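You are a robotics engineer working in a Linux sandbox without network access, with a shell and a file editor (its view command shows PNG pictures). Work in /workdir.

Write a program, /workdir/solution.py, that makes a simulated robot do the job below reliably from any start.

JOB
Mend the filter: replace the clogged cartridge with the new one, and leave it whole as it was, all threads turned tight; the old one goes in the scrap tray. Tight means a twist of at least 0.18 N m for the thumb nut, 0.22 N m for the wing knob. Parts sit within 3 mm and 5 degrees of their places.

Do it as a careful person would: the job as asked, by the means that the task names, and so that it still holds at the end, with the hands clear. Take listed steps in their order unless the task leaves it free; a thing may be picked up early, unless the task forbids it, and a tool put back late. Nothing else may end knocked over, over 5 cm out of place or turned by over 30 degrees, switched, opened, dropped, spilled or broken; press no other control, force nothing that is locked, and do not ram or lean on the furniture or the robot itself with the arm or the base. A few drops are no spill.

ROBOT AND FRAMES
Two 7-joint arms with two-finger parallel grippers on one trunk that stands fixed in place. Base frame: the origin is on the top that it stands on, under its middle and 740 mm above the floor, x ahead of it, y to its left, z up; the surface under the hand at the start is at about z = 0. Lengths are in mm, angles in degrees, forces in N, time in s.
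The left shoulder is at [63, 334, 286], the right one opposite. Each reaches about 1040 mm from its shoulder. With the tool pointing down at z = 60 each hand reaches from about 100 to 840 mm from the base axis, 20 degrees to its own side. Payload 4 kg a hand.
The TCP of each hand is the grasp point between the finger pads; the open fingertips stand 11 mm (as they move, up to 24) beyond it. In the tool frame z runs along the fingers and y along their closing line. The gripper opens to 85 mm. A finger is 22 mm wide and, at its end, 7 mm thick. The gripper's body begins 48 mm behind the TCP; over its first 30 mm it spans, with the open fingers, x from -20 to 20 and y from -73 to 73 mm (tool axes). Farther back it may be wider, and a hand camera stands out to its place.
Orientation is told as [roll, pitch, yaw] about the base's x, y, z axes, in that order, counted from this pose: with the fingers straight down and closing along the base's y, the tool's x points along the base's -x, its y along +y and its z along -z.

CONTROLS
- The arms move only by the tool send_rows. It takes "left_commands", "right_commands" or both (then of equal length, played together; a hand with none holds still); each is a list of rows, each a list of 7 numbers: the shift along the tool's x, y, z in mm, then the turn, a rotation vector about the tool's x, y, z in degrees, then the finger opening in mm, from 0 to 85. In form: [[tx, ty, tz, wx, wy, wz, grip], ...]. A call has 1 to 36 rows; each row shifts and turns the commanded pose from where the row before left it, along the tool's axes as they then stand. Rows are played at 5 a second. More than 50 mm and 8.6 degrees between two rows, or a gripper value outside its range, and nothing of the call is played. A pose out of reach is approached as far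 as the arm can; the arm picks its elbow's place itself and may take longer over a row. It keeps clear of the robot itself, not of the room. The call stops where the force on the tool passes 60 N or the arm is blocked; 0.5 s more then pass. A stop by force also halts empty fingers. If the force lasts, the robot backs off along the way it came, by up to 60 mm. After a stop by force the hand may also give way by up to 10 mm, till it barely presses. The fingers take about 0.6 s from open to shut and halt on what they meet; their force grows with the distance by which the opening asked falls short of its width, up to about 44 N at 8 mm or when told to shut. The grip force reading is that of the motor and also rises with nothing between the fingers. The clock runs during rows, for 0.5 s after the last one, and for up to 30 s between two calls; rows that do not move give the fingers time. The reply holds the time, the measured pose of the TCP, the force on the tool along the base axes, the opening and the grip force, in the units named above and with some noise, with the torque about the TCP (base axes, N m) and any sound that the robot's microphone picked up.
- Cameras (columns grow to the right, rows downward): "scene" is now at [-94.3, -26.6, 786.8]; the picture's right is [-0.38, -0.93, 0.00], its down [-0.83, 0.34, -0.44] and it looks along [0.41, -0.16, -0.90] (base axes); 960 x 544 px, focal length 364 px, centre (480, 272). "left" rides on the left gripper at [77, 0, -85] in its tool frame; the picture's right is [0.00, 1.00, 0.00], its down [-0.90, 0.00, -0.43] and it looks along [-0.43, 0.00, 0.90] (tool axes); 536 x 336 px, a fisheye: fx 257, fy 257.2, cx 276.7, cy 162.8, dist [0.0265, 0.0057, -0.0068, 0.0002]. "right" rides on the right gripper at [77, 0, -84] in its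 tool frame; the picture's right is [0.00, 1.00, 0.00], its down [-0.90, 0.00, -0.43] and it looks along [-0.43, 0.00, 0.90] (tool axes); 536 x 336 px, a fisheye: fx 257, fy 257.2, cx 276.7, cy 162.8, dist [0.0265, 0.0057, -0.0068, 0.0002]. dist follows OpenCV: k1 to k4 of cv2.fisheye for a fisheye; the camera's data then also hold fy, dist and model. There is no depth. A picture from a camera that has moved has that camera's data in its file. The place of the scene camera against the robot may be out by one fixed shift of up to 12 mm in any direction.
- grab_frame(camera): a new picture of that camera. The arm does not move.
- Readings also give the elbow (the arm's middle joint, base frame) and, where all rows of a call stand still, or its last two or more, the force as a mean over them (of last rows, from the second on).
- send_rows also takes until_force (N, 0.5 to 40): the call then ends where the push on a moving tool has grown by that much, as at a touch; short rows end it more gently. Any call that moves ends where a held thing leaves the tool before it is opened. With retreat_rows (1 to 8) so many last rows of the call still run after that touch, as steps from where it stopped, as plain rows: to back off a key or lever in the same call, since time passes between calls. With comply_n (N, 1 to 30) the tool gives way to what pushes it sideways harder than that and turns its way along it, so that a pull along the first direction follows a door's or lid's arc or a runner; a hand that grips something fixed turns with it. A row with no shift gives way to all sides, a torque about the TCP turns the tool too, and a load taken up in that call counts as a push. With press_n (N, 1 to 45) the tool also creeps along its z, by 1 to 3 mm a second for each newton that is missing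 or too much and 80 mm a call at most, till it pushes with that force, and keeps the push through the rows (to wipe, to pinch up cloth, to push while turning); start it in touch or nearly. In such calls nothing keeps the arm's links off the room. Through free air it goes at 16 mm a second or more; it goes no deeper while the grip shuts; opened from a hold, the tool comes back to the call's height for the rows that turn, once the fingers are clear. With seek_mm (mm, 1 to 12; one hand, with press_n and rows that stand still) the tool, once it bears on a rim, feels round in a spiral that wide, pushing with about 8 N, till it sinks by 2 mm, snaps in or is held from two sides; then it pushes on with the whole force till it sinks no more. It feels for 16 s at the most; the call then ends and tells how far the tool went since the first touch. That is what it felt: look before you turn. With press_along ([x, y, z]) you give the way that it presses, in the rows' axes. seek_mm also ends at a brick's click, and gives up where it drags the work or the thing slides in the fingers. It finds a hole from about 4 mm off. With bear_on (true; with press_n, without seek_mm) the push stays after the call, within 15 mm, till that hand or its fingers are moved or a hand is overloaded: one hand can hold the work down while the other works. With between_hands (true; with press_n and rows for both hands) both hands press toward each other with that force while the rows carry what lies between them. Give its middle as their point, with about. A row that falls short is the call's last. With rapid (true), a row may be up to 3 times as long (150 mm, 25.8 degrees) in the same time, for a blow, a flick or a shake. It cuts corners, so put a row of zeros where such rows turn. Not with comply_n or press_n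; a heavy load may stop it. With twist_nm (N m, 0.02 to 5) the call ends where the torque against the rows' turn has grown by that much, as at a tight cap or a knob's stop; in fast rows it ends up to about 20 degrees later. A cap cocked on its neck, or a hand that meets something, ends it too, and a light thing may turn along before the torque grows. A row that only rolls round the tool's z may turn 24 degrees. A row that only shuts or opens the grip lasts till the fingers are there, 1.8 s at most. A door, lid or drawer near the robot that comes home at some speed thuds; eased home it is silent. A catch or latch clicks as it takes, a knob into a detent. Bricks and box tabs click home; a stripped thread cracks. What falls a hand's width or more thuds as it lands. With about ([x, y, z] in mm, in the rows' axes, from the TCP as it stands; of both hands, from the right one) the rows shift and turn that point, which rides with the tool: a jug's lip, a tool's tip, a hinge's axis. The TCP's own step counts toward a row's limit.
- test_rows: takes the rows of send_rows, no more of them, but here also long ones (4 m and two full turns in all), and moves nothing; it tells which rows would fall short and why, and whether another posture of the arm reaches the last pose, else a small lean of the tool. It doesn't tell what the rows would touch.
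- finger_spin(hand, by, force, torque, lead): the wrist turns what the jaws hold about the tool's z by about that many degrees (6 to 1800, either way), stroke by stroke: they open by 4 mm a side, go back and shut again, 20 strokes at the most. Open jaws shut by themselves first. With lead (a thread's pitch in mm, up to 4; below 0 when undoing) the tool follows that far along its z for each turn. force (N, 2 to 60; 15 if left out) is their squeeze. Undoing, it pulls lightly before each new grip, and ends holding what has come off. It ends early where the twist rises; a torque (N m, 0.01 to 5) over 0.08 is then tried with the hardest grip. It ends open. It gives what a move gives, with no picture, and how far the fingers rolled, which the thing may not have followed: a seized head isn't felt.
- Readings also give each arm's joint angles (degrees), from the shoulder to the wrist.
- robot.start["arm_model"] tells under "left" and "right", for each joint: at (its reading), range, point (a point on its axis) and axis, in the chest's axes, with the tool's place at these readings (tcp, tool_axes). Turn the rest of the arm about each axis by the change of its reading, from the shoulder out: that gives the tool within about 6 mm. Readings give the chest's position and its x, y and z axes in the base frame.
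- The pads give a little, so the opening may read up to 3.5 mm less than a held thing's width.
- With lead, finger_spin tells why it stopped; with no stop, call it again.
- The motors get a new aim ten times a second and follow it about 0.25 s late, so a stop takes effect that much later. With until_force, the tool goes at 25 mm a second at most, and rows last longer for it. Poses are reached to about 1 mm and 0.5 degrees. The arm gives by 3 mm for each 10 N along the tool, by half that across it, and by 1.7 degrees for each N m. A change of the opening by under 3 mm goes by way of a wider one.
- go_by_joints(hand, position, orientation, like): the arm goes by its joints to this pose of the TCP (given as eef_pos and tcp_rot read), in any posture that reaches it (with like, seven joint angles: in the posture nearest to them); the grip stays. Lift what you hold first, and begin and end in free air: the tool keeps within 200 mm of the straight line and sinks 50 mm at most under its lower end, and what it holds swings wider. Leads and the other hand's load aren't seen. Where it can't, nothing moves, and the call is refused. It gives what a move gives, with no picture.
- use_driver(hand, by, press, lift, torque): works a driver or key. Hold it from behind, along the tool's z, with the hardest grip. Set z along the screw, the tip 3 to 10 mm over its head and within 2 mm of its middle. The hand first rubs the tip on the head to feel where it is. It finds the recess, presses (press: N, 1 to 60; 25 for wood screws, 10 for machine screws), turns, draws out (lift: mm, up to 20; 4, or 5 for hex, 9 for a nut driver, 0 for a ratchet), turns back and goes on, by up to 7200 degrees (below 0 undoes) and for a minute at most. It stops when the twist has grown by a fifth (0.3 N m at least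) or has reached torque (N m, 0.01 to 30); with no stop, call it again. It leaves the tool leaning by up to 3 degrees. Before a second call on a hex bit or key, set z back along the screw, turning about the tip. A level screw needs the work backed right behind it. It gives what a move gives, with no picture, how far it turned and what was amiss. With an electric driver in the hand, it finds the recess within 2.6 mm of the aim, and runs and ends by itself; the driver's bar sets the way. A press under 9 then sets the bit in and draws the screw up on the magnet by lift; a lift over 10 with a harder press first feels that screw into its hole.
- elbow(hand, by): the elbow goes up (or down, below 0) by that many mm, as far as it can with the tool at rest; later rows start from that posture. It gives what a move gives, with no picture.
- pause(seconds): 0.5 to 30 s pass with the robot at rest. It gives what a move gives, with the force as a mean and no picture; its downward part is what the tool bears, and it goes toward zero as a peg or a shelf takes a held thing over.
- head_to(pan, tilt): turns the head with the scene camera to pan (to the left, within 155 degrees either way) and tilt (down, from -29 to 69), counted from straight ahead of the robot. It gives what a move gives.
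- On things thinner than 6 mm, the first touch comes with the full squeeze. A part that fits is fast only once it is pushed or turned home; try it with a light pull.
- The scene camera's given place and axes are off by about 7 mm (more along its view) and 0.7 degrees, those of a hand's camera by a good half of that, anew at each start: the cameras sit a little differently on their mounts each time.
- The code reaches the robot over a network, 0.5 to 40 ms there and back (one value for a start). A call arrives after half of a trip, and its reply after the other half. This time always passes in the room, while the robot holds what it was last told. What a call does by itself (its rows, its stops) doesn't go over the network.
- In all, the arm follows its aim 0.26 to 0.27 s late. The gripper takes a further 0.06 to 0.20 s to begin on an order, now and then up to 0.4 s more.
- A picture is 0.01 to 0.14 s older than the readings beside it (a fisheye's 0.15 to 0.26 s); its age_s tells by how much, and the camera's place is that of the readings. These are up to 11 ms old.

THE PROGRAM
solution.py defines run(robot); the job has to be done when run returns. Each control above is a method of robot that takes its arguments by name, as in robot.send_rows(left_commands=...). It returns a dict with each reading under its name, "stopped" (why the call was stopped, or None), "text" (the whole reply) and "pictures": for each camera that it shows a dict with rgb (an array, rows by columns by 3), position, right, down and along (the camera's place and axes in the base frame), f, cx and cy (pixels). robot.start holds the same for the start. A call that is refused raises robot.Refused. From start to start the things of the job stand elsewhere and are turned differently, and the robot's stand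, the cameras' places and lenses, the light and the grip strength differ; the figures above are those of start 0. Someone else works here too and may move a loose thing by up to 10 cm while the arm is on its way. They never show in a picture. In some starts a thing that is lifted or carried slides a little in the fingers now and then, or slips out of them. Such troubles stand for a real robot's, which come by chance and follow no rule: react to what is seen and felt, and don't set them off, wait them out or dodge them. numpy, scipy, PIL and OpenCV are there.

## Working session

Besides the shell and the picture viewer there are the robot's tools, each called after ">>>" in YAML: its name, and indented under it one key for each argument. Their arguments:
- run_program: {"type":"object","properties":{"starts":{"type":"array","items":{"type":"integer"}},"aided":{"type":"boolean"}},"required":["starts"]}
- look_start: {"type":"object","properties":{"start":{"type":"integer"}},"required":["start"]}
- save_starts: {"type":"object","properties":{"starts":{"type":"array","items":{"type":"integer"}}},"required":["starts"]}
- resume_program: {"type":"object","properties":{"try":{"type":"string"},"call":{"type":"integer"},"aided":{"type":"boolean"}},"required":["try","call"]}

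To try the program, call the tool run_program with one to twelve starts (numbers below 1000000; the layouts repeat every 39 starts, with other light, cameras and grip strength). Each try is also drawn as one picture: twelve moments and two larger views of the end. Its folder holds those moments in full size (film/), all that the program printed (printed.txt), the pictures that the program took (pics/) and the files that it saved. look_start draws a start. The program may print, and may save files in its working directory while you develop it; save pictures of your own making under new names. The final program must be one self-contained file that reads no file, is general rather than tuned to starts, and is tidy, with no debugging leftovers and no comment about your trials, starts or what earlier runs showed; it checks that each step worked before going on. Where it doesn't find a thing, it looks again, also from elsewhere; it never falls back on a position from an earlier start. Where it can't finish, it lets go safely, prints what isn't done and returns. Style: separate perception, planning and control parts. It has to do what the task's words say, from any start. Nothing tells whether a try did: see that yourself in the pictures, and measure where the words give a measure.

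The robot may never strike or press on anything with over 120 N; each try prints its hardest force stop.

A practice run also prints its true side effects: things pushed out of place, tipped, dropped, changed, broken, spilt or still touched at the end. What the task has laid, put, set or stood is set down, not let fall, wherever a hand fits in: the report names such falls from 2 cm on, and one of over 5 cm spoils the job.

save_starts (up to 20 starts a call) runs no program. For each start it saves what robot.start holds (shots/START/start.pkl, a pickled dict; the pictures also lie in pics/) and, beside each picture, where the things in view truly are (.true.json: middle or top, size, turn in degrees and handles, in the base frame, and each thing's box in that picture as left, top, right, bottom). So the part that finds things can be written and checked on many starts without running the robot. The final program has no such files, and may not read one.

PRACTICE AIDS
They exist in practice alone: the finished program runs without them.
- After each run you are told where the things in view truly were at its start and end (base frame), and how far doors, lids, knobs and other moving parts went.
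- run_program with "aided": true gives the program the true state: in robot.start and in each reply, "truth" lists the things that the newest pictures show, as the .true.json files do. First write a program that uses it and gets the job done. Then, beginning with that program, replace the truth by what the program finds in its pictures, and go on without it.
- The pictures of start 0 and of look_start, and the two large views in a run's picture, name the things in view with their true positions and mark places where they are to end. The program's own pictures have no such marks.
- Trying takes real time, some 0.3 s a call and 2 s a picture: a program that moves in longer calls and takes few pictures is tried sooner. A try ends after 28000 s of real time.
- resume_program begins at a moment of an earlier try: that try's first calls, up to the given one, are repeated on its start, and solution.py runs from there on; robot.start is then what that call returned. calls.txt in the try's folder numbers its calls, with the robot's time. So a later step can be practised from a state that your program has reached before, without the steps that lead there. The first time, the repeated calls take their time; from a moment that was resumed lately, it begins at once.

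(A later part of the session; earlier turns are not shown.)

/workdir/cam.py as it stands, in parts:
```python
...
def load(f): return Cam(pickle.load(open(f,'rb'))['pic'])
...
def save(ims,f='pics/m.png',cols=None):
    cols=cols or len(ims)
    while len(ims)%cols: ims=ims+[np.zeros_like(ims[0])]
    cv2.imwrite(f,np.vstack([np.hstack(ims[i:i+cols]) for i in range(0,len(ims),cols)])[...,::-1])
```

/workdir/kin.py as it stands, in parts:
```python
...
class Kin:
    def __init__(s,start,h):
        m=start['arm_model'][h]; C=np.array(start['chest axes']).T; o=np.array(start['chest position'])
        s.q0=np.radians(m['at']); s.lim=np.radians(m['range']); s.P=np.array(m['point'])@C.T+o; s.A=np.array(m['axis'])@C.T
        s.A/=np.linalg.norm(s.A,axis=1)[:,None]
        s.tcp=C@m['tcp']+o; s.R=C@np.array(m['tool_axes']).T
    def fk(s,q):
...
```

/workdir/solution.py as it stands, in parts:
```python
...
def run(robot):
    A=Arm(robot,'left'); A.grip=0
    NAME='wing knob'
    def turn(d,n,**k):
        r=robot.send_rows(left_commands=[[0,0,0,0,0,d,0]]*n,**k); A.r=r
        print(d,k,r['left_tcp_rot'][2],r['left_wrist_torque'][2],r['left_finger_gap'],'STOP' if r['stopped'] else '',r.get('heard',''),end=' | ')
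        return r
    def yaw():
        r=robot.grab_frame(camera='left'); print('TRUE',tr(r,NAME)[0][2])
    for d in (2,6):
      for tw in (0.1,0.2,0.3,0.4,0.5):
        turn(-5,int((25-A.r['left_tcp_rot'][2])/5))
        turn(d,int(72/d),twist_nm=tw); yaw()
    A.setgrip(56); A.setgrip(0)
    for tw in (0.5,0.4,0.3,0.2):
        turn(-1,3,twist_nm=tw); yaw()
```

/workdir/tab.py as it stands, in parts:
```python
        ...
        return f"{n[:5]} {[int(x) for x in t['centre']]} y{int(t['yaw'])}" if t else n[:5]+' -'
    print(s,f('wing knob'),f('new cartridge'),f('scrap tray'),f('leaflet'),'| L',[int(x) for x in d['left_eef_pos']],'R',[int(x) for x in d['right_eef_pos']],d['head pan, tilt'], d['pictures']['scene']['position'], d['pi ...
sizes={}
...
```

View /workdir/pics/m.png

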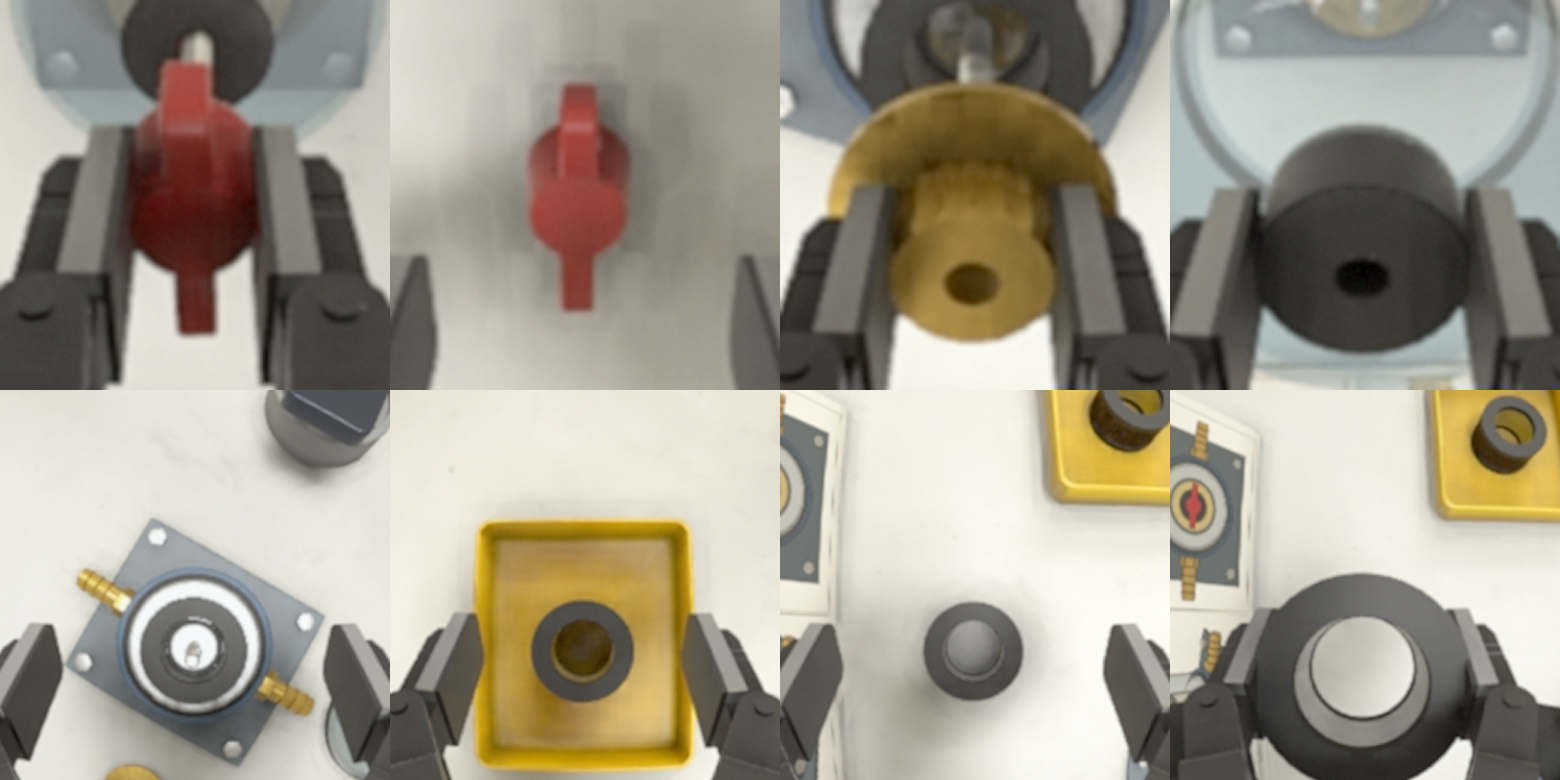

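```bash
cd /workdir && cat > src/a_base.py <<'E'
"""Mend the pump inlet filter: swap its cartridge and turn both threads tight.

The file has four parts: what is known of the things, perception, planning and control.
Lengths are in mm, angles in degrees. A tool pose is (x, y, z, yaw, lean): the fingers
close across the yaw's direction, and the wrist leans towards it.
"""
from dataclasses import dataclass

import cv2
import numpy as np
from scipy import ndimage
from scipy.optimize import least_squares, minimize
from scipy.spatial.transform import Rotation


class Trouble(Exception):
    """A step of the job could not be done."""


# ======================================================================================
# Geometry and the things of the job
# ======================================================================================

def wrap(angle, period=360.0):
    return (angle + period / 2) % period - period / 2


def heading(angle):
    angle = np.radians(angle)
    return np.stack([np.cos(angle), np.sin(angle)], -1)


def bearing(vector):
    return np.degrees(np.arctan2(vector[1], vector[0]))


def turn(axis, angle):
    return Rotation.from_euler(axis, angle, degrees=True).as_matrix()


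def tool_axes(yaw, lean):
    """The tool's x, y and z as columns; takes arrays as well."""
    yaw, lean = np.broadcast_arrays(np.radians(yaw), np.radians(lean))
    cy, sy, cl, sl = np.cos(yaw), np.sin(yaw), np.cos(lean), np.sin(lean)
    rows = [[-cl * cy, -sy, -sl * cy], [-cl * sy, cy, -sl * sy], [sl, 0 * sl, -cl]]
    return np.stack([np.stack(row, -1) for row in rows], -2)


def ring(radius, z, count=32):
    return np.c_[radius * heading(np.arange(count) * 360.0 / count), np.full(count, float(z))]


def cylinder(radius, bottom, top):
    return np.vstack([ring(radius, bottom), ring(radius, top)])


def rectangle(half_x, half_y, z, count=6):
    corners = np.array([[1, 1], [-1, 1], [-1, -1], [1, -1], [1, 1]]) * [half_x, half_y]
    outline = np.vstack([np.linspace(a, b, count, endpoint=False) for a, b in zip(corners, corners[1:])])
    return np.c_[outline, np.full(len(outline), float(z))]


def box(half_x, half_y, bottom, top):
    return np.vstack([rectangle(half_x, half_y, bottom), rectangle(half_x, half_y, top)])


@dataclass(eq=False)
class Part:
    """A loose thing. Its own frame has the origin in the middle of its foot, z up."""
    name: str
    colour: str
    solids: list            # convex pieces that have this colour
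    radius: float
    height: float
    seat: float = 0.0       # height of its foot in the whole filter
    grip: float = 0.0       # height of the TCP over its foot
    width: float = 0.0      # between the fingers
    opening: float = 0.0    # that lets go of it
    lean: float = 0.0       # of the hand that holds it
    pitch: float = 0.0      # of its thread


KNOB = Part("wing knob", "red", [cylinder(10, 0, 24), box(23, 3.3, 8, 24)],
            radius=23, height=24, seat=116, grip=27, width=20, opening=60, pitch=1.0)
BOWL = Part("bowl", "black", [cylinder(17, 72, 88)],
            radius=46, height=88, seat=28, grip=99, width=34, opening=62)
NUT = Part("thumb nut", "brass", [cylinder(24.5, 0, 3), cylinder(12.5, 0, 19)],
           radius=25, height=19, seat=75, grip=29, width=24.5, opening=42, pitch=1.25)
OLD, NEW = (Part(name, "black", [cylinder(28, 0, 40)],
                 radius=28, height=40, seat=35, grip=27, width=55.3, opening=80, lean=35)
            for name in ("clogged cartridge", "new cartridge"))
TRAY = Part("scrap tray", "yellow", [box(75, 65, 0, 40)], radius=95, height=40)

TRAY_FLOOR = 4.0
ROD_TOP = 130.0
PLATE = (77.0, 65.0, 5.0)   # half length along the hose barbs, half width, thickness
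FILTER_SOLIDS = [box(PLATE[0], PLATE[1], 0, 8), box(97, 9, 8, 26), cylinder(50, 0, 116), cylinder(24, 116, 141)]


@dataclass
class Place:
    """Where a thing is: the middle of its foot, and its axes as columns."""
    origin: np.ndarray
    axes: np.ndarray

    @classmethod
    def upright(cls, xy, z=0.0, yaw=0.0):
        return cls(np.array([xy[0], xy[1], z], float), turn("z", yaw))

    @property
    def xy(self):
        return self.origin[:2]

    @property
    def yaw(self):
        return bearing(self.axes[:, 0])

    @property
    def tilt(self):
        return np.degrees(np.arccos(np.clip(self.axes[2, 2], -1, 1)))

    def put(self, points):
        return np.asarray(points) @ self.axes.T + self.origin


class Kinematics:
    """One arm's joints and links; all methods work on many postures at once."""

    HAND = np.array([[0, 45, -8, 14], [0, -45, -8, 14], [0, 52, -38, 20], [0, -52, -38, 20],
                     [0, 50, -65, 24], [0, -50, -65, 24], [0, 0, -70, 26], [0, 0, -110, 42],
                     [77, 0, -85, 20], [50, 0, -105, 20], [55, 25, -160, 28], [55, -25, -160, 28],
                     [0, 0, -150, 46], [0, 0, -200, 48], [0, 0, -255, 48]], float)

    def __init__(self, start, side):
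        model = start["arm_model"][side]
        chest, origin = np.array(start["chest axes"]).T, np.array(start["chest position"])
        self.zero = np.array(model["at"], float)
        self.limits = np.array(model["range"], float)
        self.points = np.array(model["point"]) @ chest.T + origin
        self.directions = np.array(model["axis"]) @ chest.T
        self.directions /= np.linalg.norm(self.directions, axis=1, keepdims=True)
        self.tcp = chest @ model["tcp"] + origin
        self.axes = chest @ np.array(model["tool_axes"]).T
        self.shoulder = self.points[1]

    def forward(self, joints):
        """The TCP, the tool's axes, and a point and the direction of each joint's axis."""
        spin, shift = np.tile(np.eye(3), (len(joints), 1, 1)), np.zeros((len(joints), 3))
        points, directions = [], []
        for point, direction, angle in zip(self.points, self.directions, np.radians(joints - self.zero).T):
            points.append(spin @ point + shift)
            directions.append(spin @ direction)
            spin = spin @ Rotation.from_rotvec(np.outer(angle, direction)).as_matrix()
            shift = points[-1] - spin @ point
        return spin @ self.tcp + shift, spin @ self.axes, np.stack(points, 1), np.stack(directions, 1)

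    def follow(self, joints, poses):
        """One step of least joint motion towards the poses, as the arm's controller takes it."""
        tcp, axes, points, directions = self.forward(joints)
        jacobian = np.concatenate([np.cross(directions, tcp[:, None] - points) / 1000, directions], 2)
        twist = tool_axes(poses[:, 3], poses[:, 4]) @ axes.transpose(0, 2, 1)
        error = np.c_[(poses[:, :3] - tcp) / 1000, Rotation.from_matrix(twist).as_rotvec()]
        gram = jacobian.transpose(0, 2, 1) @ jacobian + 2e-5 * np.eye(6)
        return joints + np.degrees(jacobian @ np.linalg.solve(gram, error[..., None]))[..., 0]

    def balls(self, joints):
        """The TCP, and balls (x, y, z, radius) that stand for the hand, forearm and upper arm."""
        tcp, axes, points, _ = self.forward(joints)
        hand = self.HAND[:, :3] @ axes.transpose(0, 2, 1) + tcp[:, None]
        share = np.linspace(0, 1, 7)[:-1, None]
        links = [points[:, [a]] + share * (points[:, [b]] - points[:, [a]]) for a, b in ((5, 3), (3, 1))]
        radii = np.r_[self.HAND[:, 3], np.full(2 * len(share), 54.0)]
        centres = np.concatenate([hand, *links], 1)
        return tcp, np.concatenate([centres, np.tile(radii[:, None], (len(joints), 1, 1))], 2)

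    def base_balls(self):
        return np.array([[*self.shoulder[:2], z, 54.0] for z in np.linspace(30, self.shoulder[2], 6)])


def stand_balls():
    """Balls that stand for the post between the arms and the pole that carries the head."""
    post = [[0, 0, 25, 54], [45, 0, 92, 30], [10, 0, 92, 32], [-30, 0, 70, 45]]
    pole = np.linspace([-20, 0, 120, 26], [-80, 0, 690, 26], 20)
    return np.vstack([post, pole])
E
cat > src/b_see.py <<'E'


# ======================================================================================
# Perception
# ======================================================================================

class View:
    """A picture with its camera. `mount` is the camera's error: shift and turn in its own axes."""

    def __init__(self, picture, mount=np.zeros(6)):
        self.picture = picture
        self.rgb = np.asarray(picture["rgb"], np.float32)
        self.size = self.rgb.shape[1], self.rgb.shape[0]
        self.focal = np.array([picture["f"], picture.get("fy", picture["f"])], float)
        self.centre = np.array([picture["cx"], picture["cy"]], float)
        self.fisheye = np.array(picture["dist"], float) if picture.get("model") == "fisheye" else None
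        self.remount(mount)

    def remount(self, mount):
        axes = np.array([self.picture[key] for key in ("right", "down", "along")], float)
        self.position = np.array(self.picture["position"], float) + mount[:3] @ axes
        self.axes = Rotation.from_rotvec(np.radians(mount[3:])).as_matrix() @ axes

    def _bend(self, angle):
        return angle * np.polyval(np.r_[self.fisheye[::-1], 1.0], angle ** 2)

    def project(self, points):
        local = (np.asarray(points, float) - self.position) @ self.axes.T
        if self.fisheye is None:
            scale = 1 / np.maximum(local[..., 2], 1.0)
        else:
            aside = np.hypot(local[..., 0], local[..., 1]) + 1e-9
            scale = self._bend(np.minimum(np.arctan2(aside, local[..., 2]), 1.6)) / aside
        return local[..., :2] * scale[..., None] * self.focal + self.centre

    def rays(self, pixels):
        flat = (np.asarray(pixels, float) - self.centre) / self.focal
        bent = np.linalg.norm(flat, axis=-1, keepdims=True) + 1e-9
        angle = np.arctan(bent) if self.fisheye is None else bent
        for _ in range(0 if self.fisheye is None else 6):
            angle = angle * bent / self._bend(angle)
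        return np.concatenate([flat / bent * np.sin(angle), np.cos(angle)], -1) @ self.axes

    def on_level(self, pixels, z):
        rays = self.rays(pixels)
        return self.position + rays * (z - self.position[2]) / np.minimum(rays[..., 2:], -1e-3)

    def sample(self, image, pixels, outside=0.0):
        grid = np.asarray(pixels, np.float32)
        return cv2.remap(image, grid[..., 0], grid[..., 1], cv2.INTER_LINEAR, borderValue=(outside,) * 3)

    def pixel_grid(self, step):
        columns, rows = (np.arange(0, length, step) + (step - 1) / 2 for length in self.size)
        return np.stack(np.meshgrid(columns, rows), -1)

    def behind(self, balls):
        """Mask of the pixels that look at one of the balls."""
        offsets = balls[:, :3] - self.position
        distances = np.linalg.norm(offsets, axis=1)
        limits = np.sqrt(np.clip(distances ** 2 - balls[:, 3] ** 2, 0, None))
        coarse = (self.rays(self.pixel_grid(4)) @ offsets.T > limits).any(-1)
        return cv2.resize(coarse.astype(np.uint8), self.size, interpolation=cv2.INTER_NEAREST) > 0

    def outlines(self, solids, place):
        return [cv2.convexHull(self.project(place.put(solid)).astype(np.float32))[:, 0] for solid in solids]

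    def covered(self, solids, place, margin=0):
        """Mask of the pixels that show the solids."""
        mask = np.zeros(self.size[::-1], np.uint8)
        for outline in self.outlines(solids, place):
            cv2.fillConvexPoly(mask, np.round(np.clip(outline, -4000, 4000)).astype(np.int32), 1)
        return cv2.dilate(mask, np.ones((2 * margin + 1,) * 2, np.uint8)) > 0


class Colours:
    """How much each pixel looks like one of the job's colours, from 0 to 1, in the table's light."""

    def __init__(self, view, hidden):
        rgb = cv2.GaussianBlur(view.rgb, (0, 0), 0.6)
        ground = view.on_level(view.pixel_grid(4), 0.0)
        near = (ground[..., 0] > 0) & (ground[..., 0] < 900) & (np.abs(ground[..., 1]) < 380) & ~hidden[::4, ::4]
        samples = rgb[::4, ::4][near if near.sum() > 300 else ~hidden[::4, ::4]]
        weakest = samples.min(1)
        white = np.median(samples[weakest >= np.percentile(weakest, 60)], axis=0)
        self.balanced = rgb / white
        self.light = self.balanced.mean(2)
        red, green, blue = np.moveaxis(self.balanced, 2, 0)
        self.redness = (red - green) / (red + green + 0.06)
        self.yellowness = (green - blue) / (green + blue + 0.06)

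    @staticmethod
    def _ramp(value, low, high):
        return np.clip((value - low) / (high - low), 0, 1).astype(np.float32)

    def __getitem__(self, colour):
        ramp, redness, yellowness = self._ramp, self.redness, self.yellowness
        if colour == "red":
            return ramp(redness, 0.2, 0.4) * ramp(redness - yellowness, 0.0, 0.2)
        if colour == "yellow":
            return ramp(yellowness, 0.2, 0.4) * ramp(redness, 0.35, 0.25)
        if colour == "brass":
            return ramp(yellowness, 0.1, 0.3) * ramp(redness, 0.35, 0.25)
        if colour == "black":
            return ramp(self.light, 0.55, 0.35) * ramp(np.maximum(redness, yellowness), 0.4, 0.25)
        if colour == "slate":
            return ramp(self.light, 0.7, 0.55) * ramp(np.maximum(redness, yellowness), 0.1, 0.03)
        return ramp(self.light, 0.4, 0.6) * ramp(np.maximum(abs(redness), abs(yellowness)), 0.09, 0.05)


def blobs(evidence, least=6):
    """Masks, boxes and middles of the patches in an evidence image, the largest first."""
    count, labels, stats, middles = cv2.connectedComponentsWithStats((evidence > 0.5).astype(np.uint8))
    order = sorted(range(1, count), key=lambda label: -stats[label, cv2.CC_STAT_AREA])
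    return [(labels == label, middles[label]) for label in order[:40] if stats[label, cv2.CC_STAT_AREA] >= least]


def find_filter(view, colours):
    """The whole filter: a red knob at its height over a slate plate with two brass barbs."""
    half_x, half_y, top = PLATE
    grid = np.stack(np.meshgrid(np.linspace(-half_x + 6, half_x - 6, 14), np.linspace(-half_y + 6, half_y - 6, 12)), -1)
    plate = np.array([[x, y, top] for x, y in grid.reshape(-1, 2) if np.hypot(x, y) > 55 and abs(y) > 12])
    barbs = np.array([[side * x, 0, 18] for side in (-1, 1) for x in (62, 72, 82, 90)], float)
    around = np.array([point for point in rectangle(half_x + 10, half_y + 10, 0, 10) if abs(point[1]) > 16])
    probes = [(plate, colours["slate"], 0.4), (barbs, colours["brass"], 0.3), (around, colours["table"], 0.3)]
    shifts = np.stack(np.meshgrid(*[np.arange(-12, 13, 4.0)] * 2, [0.0]), -1).reshape(-1, 1, 3)
    best, found = 0.62, None
    for _, middle in blobs(colours["red"])[:12]:
        foot = view.on_level(middle, KNOB.seat + 0.7 * KNOB.height) * [1, 1, 0]
        for yaw in np.arange(0, 180, 5.0):
            scores = sum(weight * view.sample(evidence, view.project(points @ turn("z", yaw).T + foot + shifts)).mean(1)
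                         for points, evidence, weight in probes)
            if scores.max() > best:
                best, found = scores.max(), Place.upright(foot + shifts[scores.argmax(), 0], yaw=yaw)
    return found, best
E
cat > mk.py <<'E'
import sys,glob
src=''.join(open(f).read() for f in sorted(glob.glob('src/[a-y]_*.py')))
open('core.py','w').write(src)
extra=''.join(open(f).read() for f in sys.argv[1:] if f!='-')
if len(sys.argv)>1: open('solution.py','w').write(src+extra)
E
cat > t_util.py <<'E'
import json,pickle,numpy as np
from core import *
def start(s): return pickle.load(open(f'shots/{s}/start.pkl','rb'))
def truths(s):
    th={}
    for c in ('scene','left','right'):
        for t in json.load(open(f'shots/{s}/pics/000_{c}.true.json'))['things']:
            if 'centre' in t: th.setdefault(t['name'],t)
    return th
def robot_balls(d):
    B=[stand_balls()]
    for h in ('left','right'):
        K=Kinematics(d,h); B+= [K.balls(np.array([d[h+'_joint angles']]))[1][0],K.base_balls()]
    return np.vstack(B)
E
python3 mk.py; cat > t1.py <<'E'
from t_util import *
import time
for s in range(39):
    d=start(s); th=truths(s); t=time.time()
    v=View(d['pictures']['scene']); hid=v.behind(robot_balls(d)); c=Colours(v,hid)
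    f,sc=find_filter(v,c)
    print(s,None if f is None else ((f.xy-th['wing knob']['centre'][:2]).round(),round(wrap(f.yaw-th['wing knob']['yaw'],180))),round(float(sc),2),round(time.time()-t,2),end=' | ')
E
python3 t1.py
```

```text
0 (array([-4., 13.]), 0) 0.88 0.35 | 1 (array([-12.,   3.]), 0) 0.85 0.29 | 2 (array([-9., 10.]), 0) 0.86 0.31 | 3 (array([ 1., 10.]), 0) 0.81 0.34 | 4 (array([-4., -2.]), 0) 0.86 0.34 | 5 (array([-3., -1.]), 0) 0.89 0.34 | 6 (array([-8., 10.]), 0) 0.71 0.35 | 7 (array([16., 13.]), 0) 0.87 0.35 | 8 (array([11.,  6.]), 0) 0.86 0.35 | 9 (array([-20.,  -8.]), 0) 0.88 0.13 | 10 (array([ -5., -11.]), 0) 0.89 0.29 | 11 (array([22., -8.]), 0) 0.93 0.36 | 12 (array([-12.,  -3.]), 0) 0.84 0.35 | 13 (array([-13.,  -3.]), 0) 0.83 0.36 | 14 (array([-3., -4.]), 0) 0.84 0.35 | 15 (array([-20.,  -5.]), 0) 0.85 0.29 | 16 (array([ 10., -10.]), 0) 0.9 0.3 | 17 (array([4., 4.]), 0) 0.89 0.36 | 18 (array([-19.,   7.]), 0) 0.7 0.38 | 19 (array([-23.,  17.]), 0) 0.86 0.3 | 20 (array([-0.,  7.]), 0) 0.87 0.37 | 21 (array([11., 14.]), 0) 0.71 0.3 | 22 (array([-4., 12.]), 0) 0.86 0.31 | 23 (array([ 7., 14.]), 0) 0.88 0.31 | 24 (array([-7., -3.]), 0) 0.85 0.32 | 25 (array([-2., 13.]), 0) 0.69 0.15 | 26 (array([-8., -4.]), 0) 0.89 0.36 | 27 (array([-3.,  2.]), 0) 0.77 0.23 | 28 (array([-8.,  5.]), -5) 0.72 0.43 | 29 (array([ 12., -12.]), -5) 0.68 0.35 | 30 (array([-16.,  -8.]), 0) 0.88 0.36 | 31 (array([11.,  1.]), 0) 0.76 0.22 | 32 (array([-6.,  1.]), 0) 0.86 0.31 | 33 (array([-15.,  17.]), 0) 0.86 0.36 | 34 (array([-21., -13.]), 0) 0.85 0.38 | 35 (array([5., 9.]), 0) 0.84 0.37 | 36 (array([ -7., -10.]), 0) 0.85 0.34 | 37 (array([21., 17.]), 0) 0.86 0.33 | 38 (array([ -8., -14.]), 0) 0.84 0.34 | 
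```

```bash
cd /workdir && python3 - <<'E'
s=open('src/b_see.py').read()
s=s[:s.index('def blobs(')]
s=s.replace('''    def outlines(self, solids, place):
        return [cv2.convexHull(self.project(place.put(solid)).astype(np.float32))[:, 0] for solid in solids]

    def covered(self, solids, place, margin=0):
        """Mask of the pixels that show the solids."""
        mask = np.zeros(self.size[::-1], np.uint8)
        for outline in self.outlines(solids, place):
            cv2.fillConvexPoly(mask, np.round(np.clip(outline, -4000, 4000)).astype(np.int32), 1)
        return cv2.dilate(mask, np.ones((2 * margin + 1,) * 2, np.uint8)) > 0
''','''    def covered(self, solids, place, margin=0):
        """Mask of the pixels that show the solids."""
        mask = np.zeros(self.size[::-1], np.uint8)
        for solid in solids:
            pixels = np.clip(self.project(place.put(solid)), -4000, 4000)
            cv2.fillConvexPoly(mask, cv2.convexHull(np.round(pixels * 8).astype(np.int32)), 1, shift=3)
        return (cv2.dilate(mask, np.ones((2 * margin + 1,) * 2, np.uint8)) if margin else mask) > 0

    def contour(self, solids, place, spacing=2.0):
        """Points of the solids' joint outline, in their own frame, and its outward normals."""
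        flats = [self.project(place.put(solid)).astype(np.float32) for solid in solids]
        hulls = [cv2.convexHull(flat, returnPoints=False)[:, 0] for flat in flats]
        points, normals = [], []
        for index, (solid, flat, hull) in enumerate(zip(solids, flats, hulls)):
            loop = np.r_[hull, hull[0]]
            steps = np.diff(flat[loop], axis=0)
            lengths = np.r_[0, np.cumsum(np.linalg.norm(steps, axis=1))]
            at = np.linspace(0, lengths[-1], int(np.clip(lengths[-1] / spacing, 12, 400)), endpoint=False)
            own = np.stack([np.interp(at, lengths, column) for column in solid[loop].T], 1)
            along = steps[np.minimum(np.searchsorted(lengths, at, "right") - 1, len(steps) - 1)]
            outward = along[:, ::-1] * [1, -1] / (np.linalg.norm(along, axis=1, keepdims=True) + 1e-9)
            beyond = self.project(place.put(own)) + 1.5 * outward
            others = [flats[other][hulls[other]] for other in range(len(solids)) if other != index]
            bare = [all(cv2.pointPolygonTest(other, tuple(pixel), False) < 0 for other in others) for pixel in beyond]
            points.append(own[bare])
            normals.append(outward[bare])
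        return np.vstack(points), np.vstack(normals)
''')
s=s.replace('''    def __init__(self, view, hidden):
        rgb = cv2.GaussianBlur(view.rgb, (0, 0), 0.6)''','''    def __init__(self, view, hidden):
        rgb = cv2.GaussianBlur(view.rgb, (0, 0), 0.6)''')
s+='''def blobs(evidence, least=6):
    """The area and middle of each patch in an evidence image, the largest first."""
    _, _, stats, middles = cv2.connectedComponentsWithStats((evidence > 0.5).astype(np.uint8))
    patches = [(area, middle) for area, middle in zip(stats[1:, cv2.CC_STAT_AREA], middles[1:]) if area >= least]
    return sorted(patches, key=lambda patch: -patch[0])


class Picture:
    """A view, its colours, and the mask of what the robot itself hides in it."""

    def __init__(self, view, hidden):
        self.view, self.hidden, self.colours = view, hidden, Colours(view, hidden)

    def edges(self, evidence, hidden, pixels, normals, reach):
        """Along each normal, the step from the colour to something else: (pixel, found, in view)."""
        offsets = np.arange(-reach - 2, reach + 2.1, 0.5)
        lines = pixels[:, None] + offsets[:, None] * normals[:, None]
        rgb, inside = self.view.sample(self.colours.balanced, lines), self.view.sample(evidence, lines)
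        covered = self.view.sample(hidden.astype(np.float32), lines, 1.0) > 0
        step = np.linalg.norm(rgb[:, 6:-2] - rgb[:, 2:-6], axis=2)
        fits = inside[:, :-8] * (1 - 0.7 * inside[:, 8:]) * ~(covered[:, :-8] | covered[:, 8:])
        rows, best = np.arange(len(pixels)), (np.sqrt(step) * fits).argmax(1)
        near = np.clip(best[:, None] + np.arange(-3, 4), 0, step.shape[1] - 1)
        weights = np.clip(step[rows[:, None], near] - 0.5 * step[rows, best, None], 1e-9, None)
        offset = (offsets[4:-4][near] * weights).sum(1) / weights.sum(1)
        found = (fits[rows, best] > 0.35) & (step[rows, best] > 0.05)
        middle = len(offsets) // 2
        return pixels + offset[:, None] * normals, found, ~covered[:, middle - 4:middle + 5].any(1)

    def fit(self, solids, evidence, hidden, placer, guess, reaches, leeway=None):
        """Moves the solids' outline onto the edges of a colour. Gives the values for `placer`,
        the share of the outline in view that lies on an edge, and the share that is in view."""
        values = guess = np.array(guess, float)
        leeway = np.full(len(guess), 100.0) if leeway is None else np.array(leeway, float)
        for reach in reaches:
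            points, normals = self.view.contour(solids, placer(values))
            pixels = self.view.project(placer(values).put(points))
            targets, found, in_view = self.edges(evidence, hidden, pixels, normals, reach)
            if found.sum() < 10:
                return values, 0.0, in_view.mean()

            def misses(trial):
                gaps = ((self.view.project(placer(trial).put(points)) - targets) * normals).sum(1)
                return np.r_[gaps[found], (trial - guess) / leeway]

            values = least_squares(misses, values, loss="soft_l1", f_scale=0.7, max_nfev=12).x
        on_edge = (np.abs(misses(values)[:found.sum()]) < 1.5) & in_view[found]
        return values, on_edge.sum() / max(in_view.sum(), 1), in_view.mean()

    def find_filter(self):
        """The whole filter: a red knob at its height over a slate plate with two brass barbs."""
        view, (half_x, half_y, top) = self.view, PLATE
        plate = np.array([[x, y, top] for x in np.linspace(6 - half_x, half_x - 6, 14)
                          for y in np.linspace(6 - half_y, half_y - 6, 12) if np.hypot(x, y) > 55 and abs(y) > 12])
        barbs = np.array([[side * x, 0, 18] for side in (-1, 1) for x in (62, 72, 82, 90)], float)
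        around = np.array([point for point in rectangle(half_x + 10, half_y + 10, 0, 10) if abs(point[1]) > 16])
        probes = [(plate, self.colours["slate"], 0.4), (barbs, self.colours["brass"], 0.3),
                  (around, self.colours["table"], 0.3)]
        shifts = np.stack(np.meshgrid(*[np.arange(-12, 13, 4.0)] * 2, [0.0]), -1).reshape(-1, 1, 3)
        best, found = 0.55, None
        for _, middle in blobs(self.colours["red"])[:15]:
            foot = view.on_level(middle, KNOB.seat + 0.7 * KNOB.height) * [1, 1, 0]
            for yaw in np.arange(0, 180, 5.0) if np.linalg.norm(foot) < REACH else []:
                scores = sum(weight * view.sample(colour, view.project(points @ turn("z", yaw).T + foot + shifts)).mean(1)
                             for points, colour, weight in probes)
                if scores.max() > best:
                    best, found = scores.max(), Place.upright(foot + shifts[scores.argmax(), 0], yaw=yaw)
        return found

    def find(self, part, others, near=None, within=REACH, level=0.0):
        """The part where it stands on the table, and how well it fits; `others` are masked."""
        view, hidden = self.view, self.hidden.copy()
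        for solids, place in others:
            hidden |= view.covered(solids, place, 2)
        evidence = self.colours[part.colour] * ~hidden
        filled = np.maximum(evidence, ndimage.binary_fill_holes(evidence > 0.5))
        middle_z = level + np.vstack(part.solids)[:, 2].mean()
        yaws = [0.0] if part.is_round else np.arange(0, 180, 15.0)
        best = None, 0.0
        for area, middle in blobs(filled, 20)[:25]:
            xy = view.on_level(middle, middle_z)[:2]
            if np.linalg.norm(xy - (0 if near is None else near)) > within:
                continue
            masks = [view.covered(part.solids, Place.upright(xy, level, yaw)) & ~hidden for yaw in yaws]
            index = int(np.argmax([(2 * filled[mask] - 1).sum() for mask in masks]))
            if not 0.4 < area / max(masks[index].sum(), 1) < 2.5:
                continue
            reach = float(np.clip(np.sqrt(area) / 5, 3, 14))
            values, on_edge, in_view = self.fit(part.solids, evidence, hidden, lambda v: Place.upright(v, level, v[2]),
                                                [*xy, yaws[index]], (reach, reach, 3, 2))
            place = Place.upright(values, level, values[2])
            mask = view.covered(part.solids, place) & ~hidden
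            score = on_edge * filled[mask].sum() / max(mask.sum(), 1) * min(1.0, in_view / 0.5)
            if score > best[1]:
                best = place, score
        return best
'''
open('src/b_see.py','w').write(s)
s=open('src/a_base.py').read()
s=s.replace('''    pitch: float = 0.0      # of its thread
''','''    pitch: float = 0.0      # of its thread
    is_round: bool = True
''').replace("opening=60, pitch=1.0)","opening=60, pitch=1.0, is_round=False)").replace("radius=95, height=40)","radius=95, height=40, is_round=False)").replace("TRAY_FLOOR = 4.0","REACH = 1150.0              # nothing farther from the robot belongs to the job\nTRAY_FLOOR = 4.0")
open('src/a_base.py','w').write(s)
E
python3 mk.py; cat > t1.py <<'E'
from t_util import *
import time
out={}
for s in range(39):
    d=start(s); th=truths(s); t=time.time()
    v=View(d['pictures']['scene']); P=Picture(v,v.behind(robot_balls(d)))
    f=P.find_filter(); off=f.xy-th['wing knob']['centre'][:2]
    tr,st=P.find(TRAY,[(FILTER_SOLIDS,f)])
    c,sc=P.find(NEW,[(FILTER_SOLIDS,f)]+([(TRAY.solids,tr)] if tr else []))
    c2,sc2=P.find(NEW,[(FILTER_SOLIDS,f),(NEW.solids,c)]) if c else (None,0)
    T=th.get('scrap tray')
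    print(s,'tray',None if tr is None else ((tr.xy-off).round(),round(wrap(tr.yaw,180)),(tr.xy-off-T['centre'][:2]).round() if T else ''),round(st,2),'cart',None if c is None else (c.xy-off-th['new cartridge']['centre'][:2]).round(),round(sc,2),round(sc2,2),round(time.time()-t,1))
E
python3 t1.py
```

```text
0 tray (array([ 275., -319.]), -89, array([5., 1.])) 0.75 cart [3. 2.] 0.93 0.55 1.0
1 tray (array([ 268., -218.]), 89, array([-2.,  2.])) 0.73 cart [346. 201.] 0.37 0.22 1.0
2 tray (array([ 272., -318.]), -90, array([2., 2.])) 0.65 cart [2. 0.] 0.95 0.37 1.0
3 tray (array([ 218., -265.]), 90, '') 0.48 cart [-2.  1.] 0.67 0.41 1.2
4 tray None 0.0 cart [584. 357.] 0.33 0.3 0.5
5 tray (array([ 274., -219.]), 90, array([4., 1.])) 0.75 cart [386. 241.] 0.38 0.36 0.8
6 tray (array([920., -33.]), 0, '') 0.8 cart [-1. -5.] 0.9 0.38 1.0
7 tray (array([ 274., -225.]), -90, array([ 4., -5.])) 0.91 cart [ 841. -314.] 0.67 0.51 0.9
8 tray (array([ 283., -229.]), -83, '') 0.81 cart [2. 0.] 0.93 0.39 1.3
9 tray (array([135., 127.]), 89, '') 0.64 cart [7. 3.] 0.99 0.0 0.4
10 tray (array([ 273., -223.]), -90, array([ 3., -3.])) 0.85 cart [ 3. -3.] 0.8 0.37 0.8
11 tray (array([ 222., -204.]), -78, array([-5., -6.])) 0.91 cart [ 2. -1.] 0.99 0.34 0.8
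12 tray None 0.0 cart [ 688. -426.] 0.77 0.56 1.3
13 tray (array([ 270., -318.]), -90, array([-0.,  2.])) 0.72 cart [0. 2.] 0.82 0.53 1.3
14 tray (array([ 319., -272.]), 89, array([-1., -2.])) 0.8 cart [ 1. -0.] 0.84 0.38 1.0
15 tray (array([ 171., -175.]), 90, array([ 1., -5.])) 0.84 cart [ 736. -261.] 0.65 0.23 0.6
16 tray (array([ 280., -225.]), -89, array([10., -5.])) 0.89 cart [ 7. -0.] 0.98 0.37 0.8
17 tray (array([ 321., -270.]), 89, array([1., 0.])) 0.81 cart [680.  54.] 0.44 0.39 1.3
18 tray (array([917., -36.]), -1, '') 0.75 cart [-1. -5.] 0.88 0.65 1.3
19 tray (array([ 316., -262.]), -90, array([-4.,  8.])) 0.49 cart [361.  50.] 0.35 0.32 1.5
20 tray (array([ 273., -372.]), 89, array([ 3., -2.])) 0.7 cart [ 2. -0.] 0.95 0.3 0.9
21 tray (array([861., -65.]), -78, '') 0.77 cart [-4. -5.] 0.89 0.61 0.8
22 tray (array([ 271., -266.]), 90, array([1., 4.])) 0.67 cart [2. 1.] 0.81 0.35 1.1
23 tray (array([ 275., -378.]), 90, array([ 5., -8.])) 0.82 cart [ 4. -4.] 0.99 0.46 1.2
24 tray (array([ 270., -220.]), 89, array([-0.,  0.])) 0.73 cart [ 728. -433.] 0.74 0.7 1.2
25 tray (array([871., -72.]), -8, '') 0.77 cart [ 121. -149.] 0.56 0.48 0.7
26 tray (array([ 169., -177.]), -89, array([-1., -7.])) 0.88 cart [ 549. -245.] 0.57 0.27 0.9
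27 tray (array([ 276., -261.]), 90, array([6., 9.])) 0.48 cart [5. 4.] 0.74 0.68 1.8
28 tray (array([917., -25.]), 0, '') 0.8 cart [-3.  3.] 0.93 0.77 1.4
29 tray (array([920., -30.]), 0, '') 0.73 cart [-1.  3.] 0.82 0.47 1.1
30 tray (array([ 280., -170.]), -15, array([1., 3.])) 0.83 cart [ 1. -1.] 0.93 0.68 1.5
31 tray (array([931., -25.]), 0, '') 0.87 cart [8. 1.] 0.92 0.67 0.9
32 tray (array([ 276., -317.]), -90, array([6., 3.])) 0.71 cart [6. 2.] 0.94 0.16 1.0
33 tray (array([ 271., -269.]), -90, array([1., 1.])) 0.57 cart [ 2. -1.] 0.94 0.67 1.2
34 tray (array([ 323., -214.]), 90, array([3., 6.])) 0.53 cart [-2. -3.] 0.95 0.52 1.5
35 tray None 0.0 cart [ 7. -1.] 0.9 0.67 0.9
36 tray (array([ 270., -218.]), 89, array([0., 2.])) 0.79 cart [788. 216.] 0.77 0.72 1.0
37 tray (array([ 241., -344.]), -43, array([21., 26.])) 0.18 cart [-3. -0.] 0.97 0.38 1.7
38 tray (array([ 225., -378.]), 90, array([ 5., -8.])) 0.88 cart [ 5. -4.] 0.97 0.27 1.0
```

```bash
cd /workdir && cat >> src/b_see.py <<'E'


class TableMap:
    """Where the table is bare, and where something unknown stands on it or the table ends."""

    CELL, CORNER, SHAPE = 5.0, np.array([-250.0, -800.0]), (290, 320)

    def __init__(self, picture, things, seed):
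        view, light = picture.view, picture.colours.light
        known = np.zeros_like(picture.hidden)
        for solids, place in things:
            known |= view.covered(solids, place, 6)
        slope = ndimage.gaussian_gradient_magnitude(np.log(light + 0.05), 1.0)
        marked = ((slope > 0.035) | (picture.colours["table"] < 0.5)) & ~known & ~picture.hidden
        cells = np.stack([*np.indices(self.SHAPE), np.zeros(self.SHAPE)], -1) * self.CELL + [*self.CORNER, 0]
        pixels = view.project(cells)
        seen = view.sample((~picture.hidden).astype(np.float32), pixels) > 0.99
        marked = view.sample(marked.astype(np.float32), pixels) > 0.3
        labels, _ = ndimage.label(ndimage.binary_dilation(marked))
        marked &= np.bincount(labels.ravel())[labels] > 60
        labels, _ = ndimage.label(self._distance(marked) > 45)
        around = labels[np.linalg.norm(cells[..., :2] - seed, axis=-1) < 150]
        table = self._distance(labels == np.bincount(around[around > 0], minlength=2).argmax()) <= 45
        self.bare = self._distance(~(table & seen))
        self.open = self._distance(~table & seen) - self._distance(table | ~seen)

    def _distance(self, mask):
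        return ndimage.distance_transform_edt(~mask) * self.CELL

    def _at(self, field, xy):
        index = np.clip(np.round((np.asarray(xy) - self.CORNER) / self.CELL).astype(int), 0, np.array(self.SHAPE) - 1)
        return field[index[..., 0], index[..., 1]]

    def bare_radius(self, xy):
        """How far round the points the table was seen to be bare."""
        return self._at(self.bare, xy)

    def open_radius(self, xy):
        """How far the points are from anything unknown; below zero within it."""
        return self._at(self.open, xy)
E
python3 mk.py; cat > t2.py <<'E'
from t_util import *
import time
ims=[]
for s in [0,2,6,9,18,20,22,25,28,31,33,38]:
    d=start(s); th=truths(s); t=time.time()
    v=View(d['pictures']['scene']); B=robot_balls(d); B[:,3]+=12; P=Picture(v,v.behind(B))
    f=P.find_filter(); things=[(FILTER_SOLIDS,f)]
    tr,st=P.find(TRAY,things); things+=[(TRAY.solids,tr)] if tr else []
    c,sc=P.find(NEW,things); things+=[(NEW.solids,c)] if c else []
    M=TableMap(P,things,f.xy)
    cells = np.stack([*np.indices(M.SHAPE), np.zeros(M.SHAPE)], -1) * M.CELL + [*M.CORNER, 0]
    im=v.sample(v.rgb,v.project(cells))
    im[M.open<=0]=im[M.open<=0]*.6+[100,0,0]; im[M.bare>0]=im[M.bare>0]*.7+[0,70,0]
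    ims.append(np.clip(im[::-1,::-1],0,255).astype(np.uint8))
from cam import save
save(ims,cols=4)
E
python3 t2.py
```

```text
(no output)
```

View /workdir/pics/m.png

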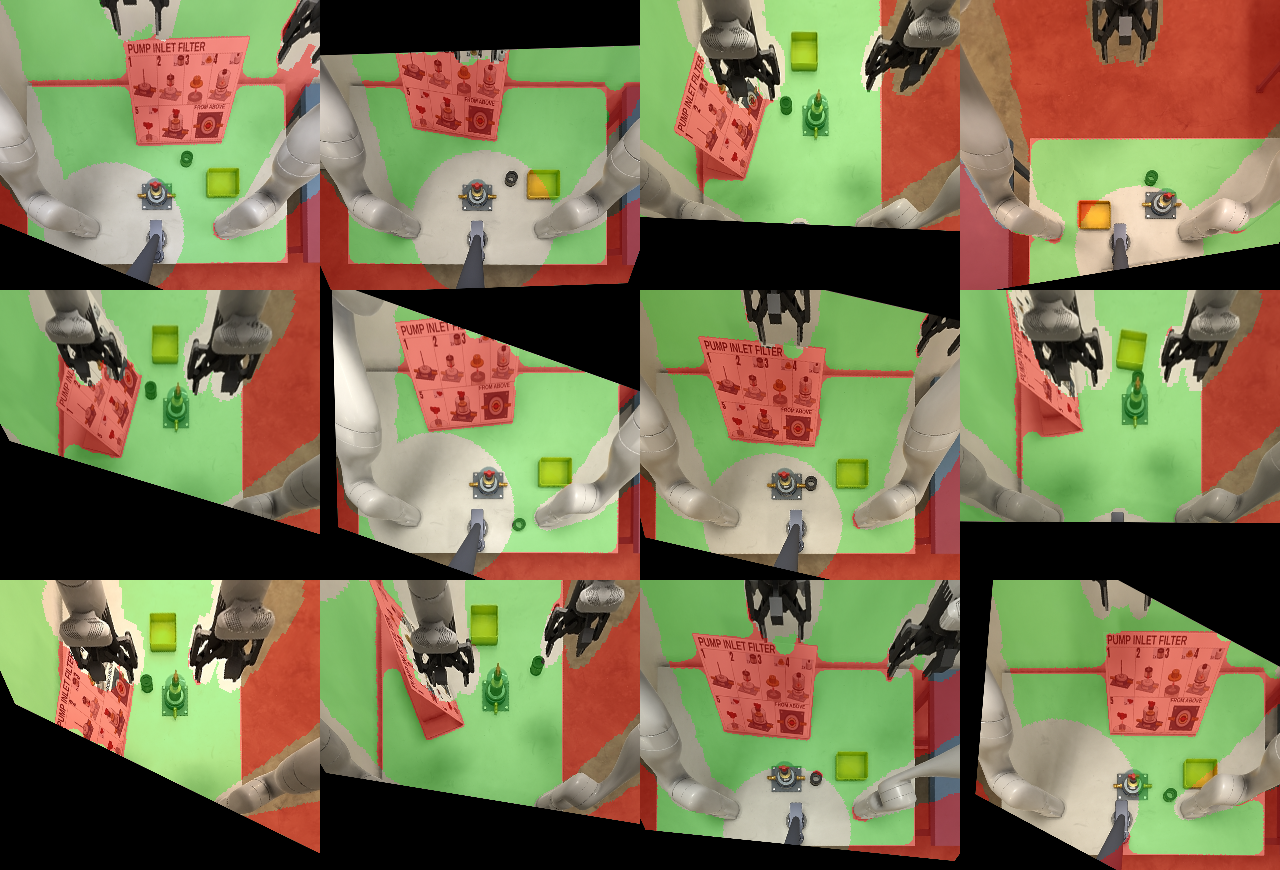

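```bash
cd /workdir && sed -i 's/pole = np.linspace(\[-20, 0, 120, 26\], \[-80, 0, 690, 26\], 20)/pole = np.linspace([-20, 0, 120, 24], [-150, 0, 660, 24], 20)/' src/a_base.py && python3 mk.py && python3 t2.py && python3 t1.py | cut -c1-150 | awk '{print}' | grep -v "cart \[ *-\?[0-9]\. *-\?[0-9]\.\] 0.[89]"
```

```text
17 tray (array([ 321., -270.]), 89, array([1., 0.])) 0.81 cart [4. 2.] 0.56 0.45 1.2
25 tray (array([871., -72.]), -8, '') 0.77 cart [ 121. -149.] 0.56 0.48 0.5
```

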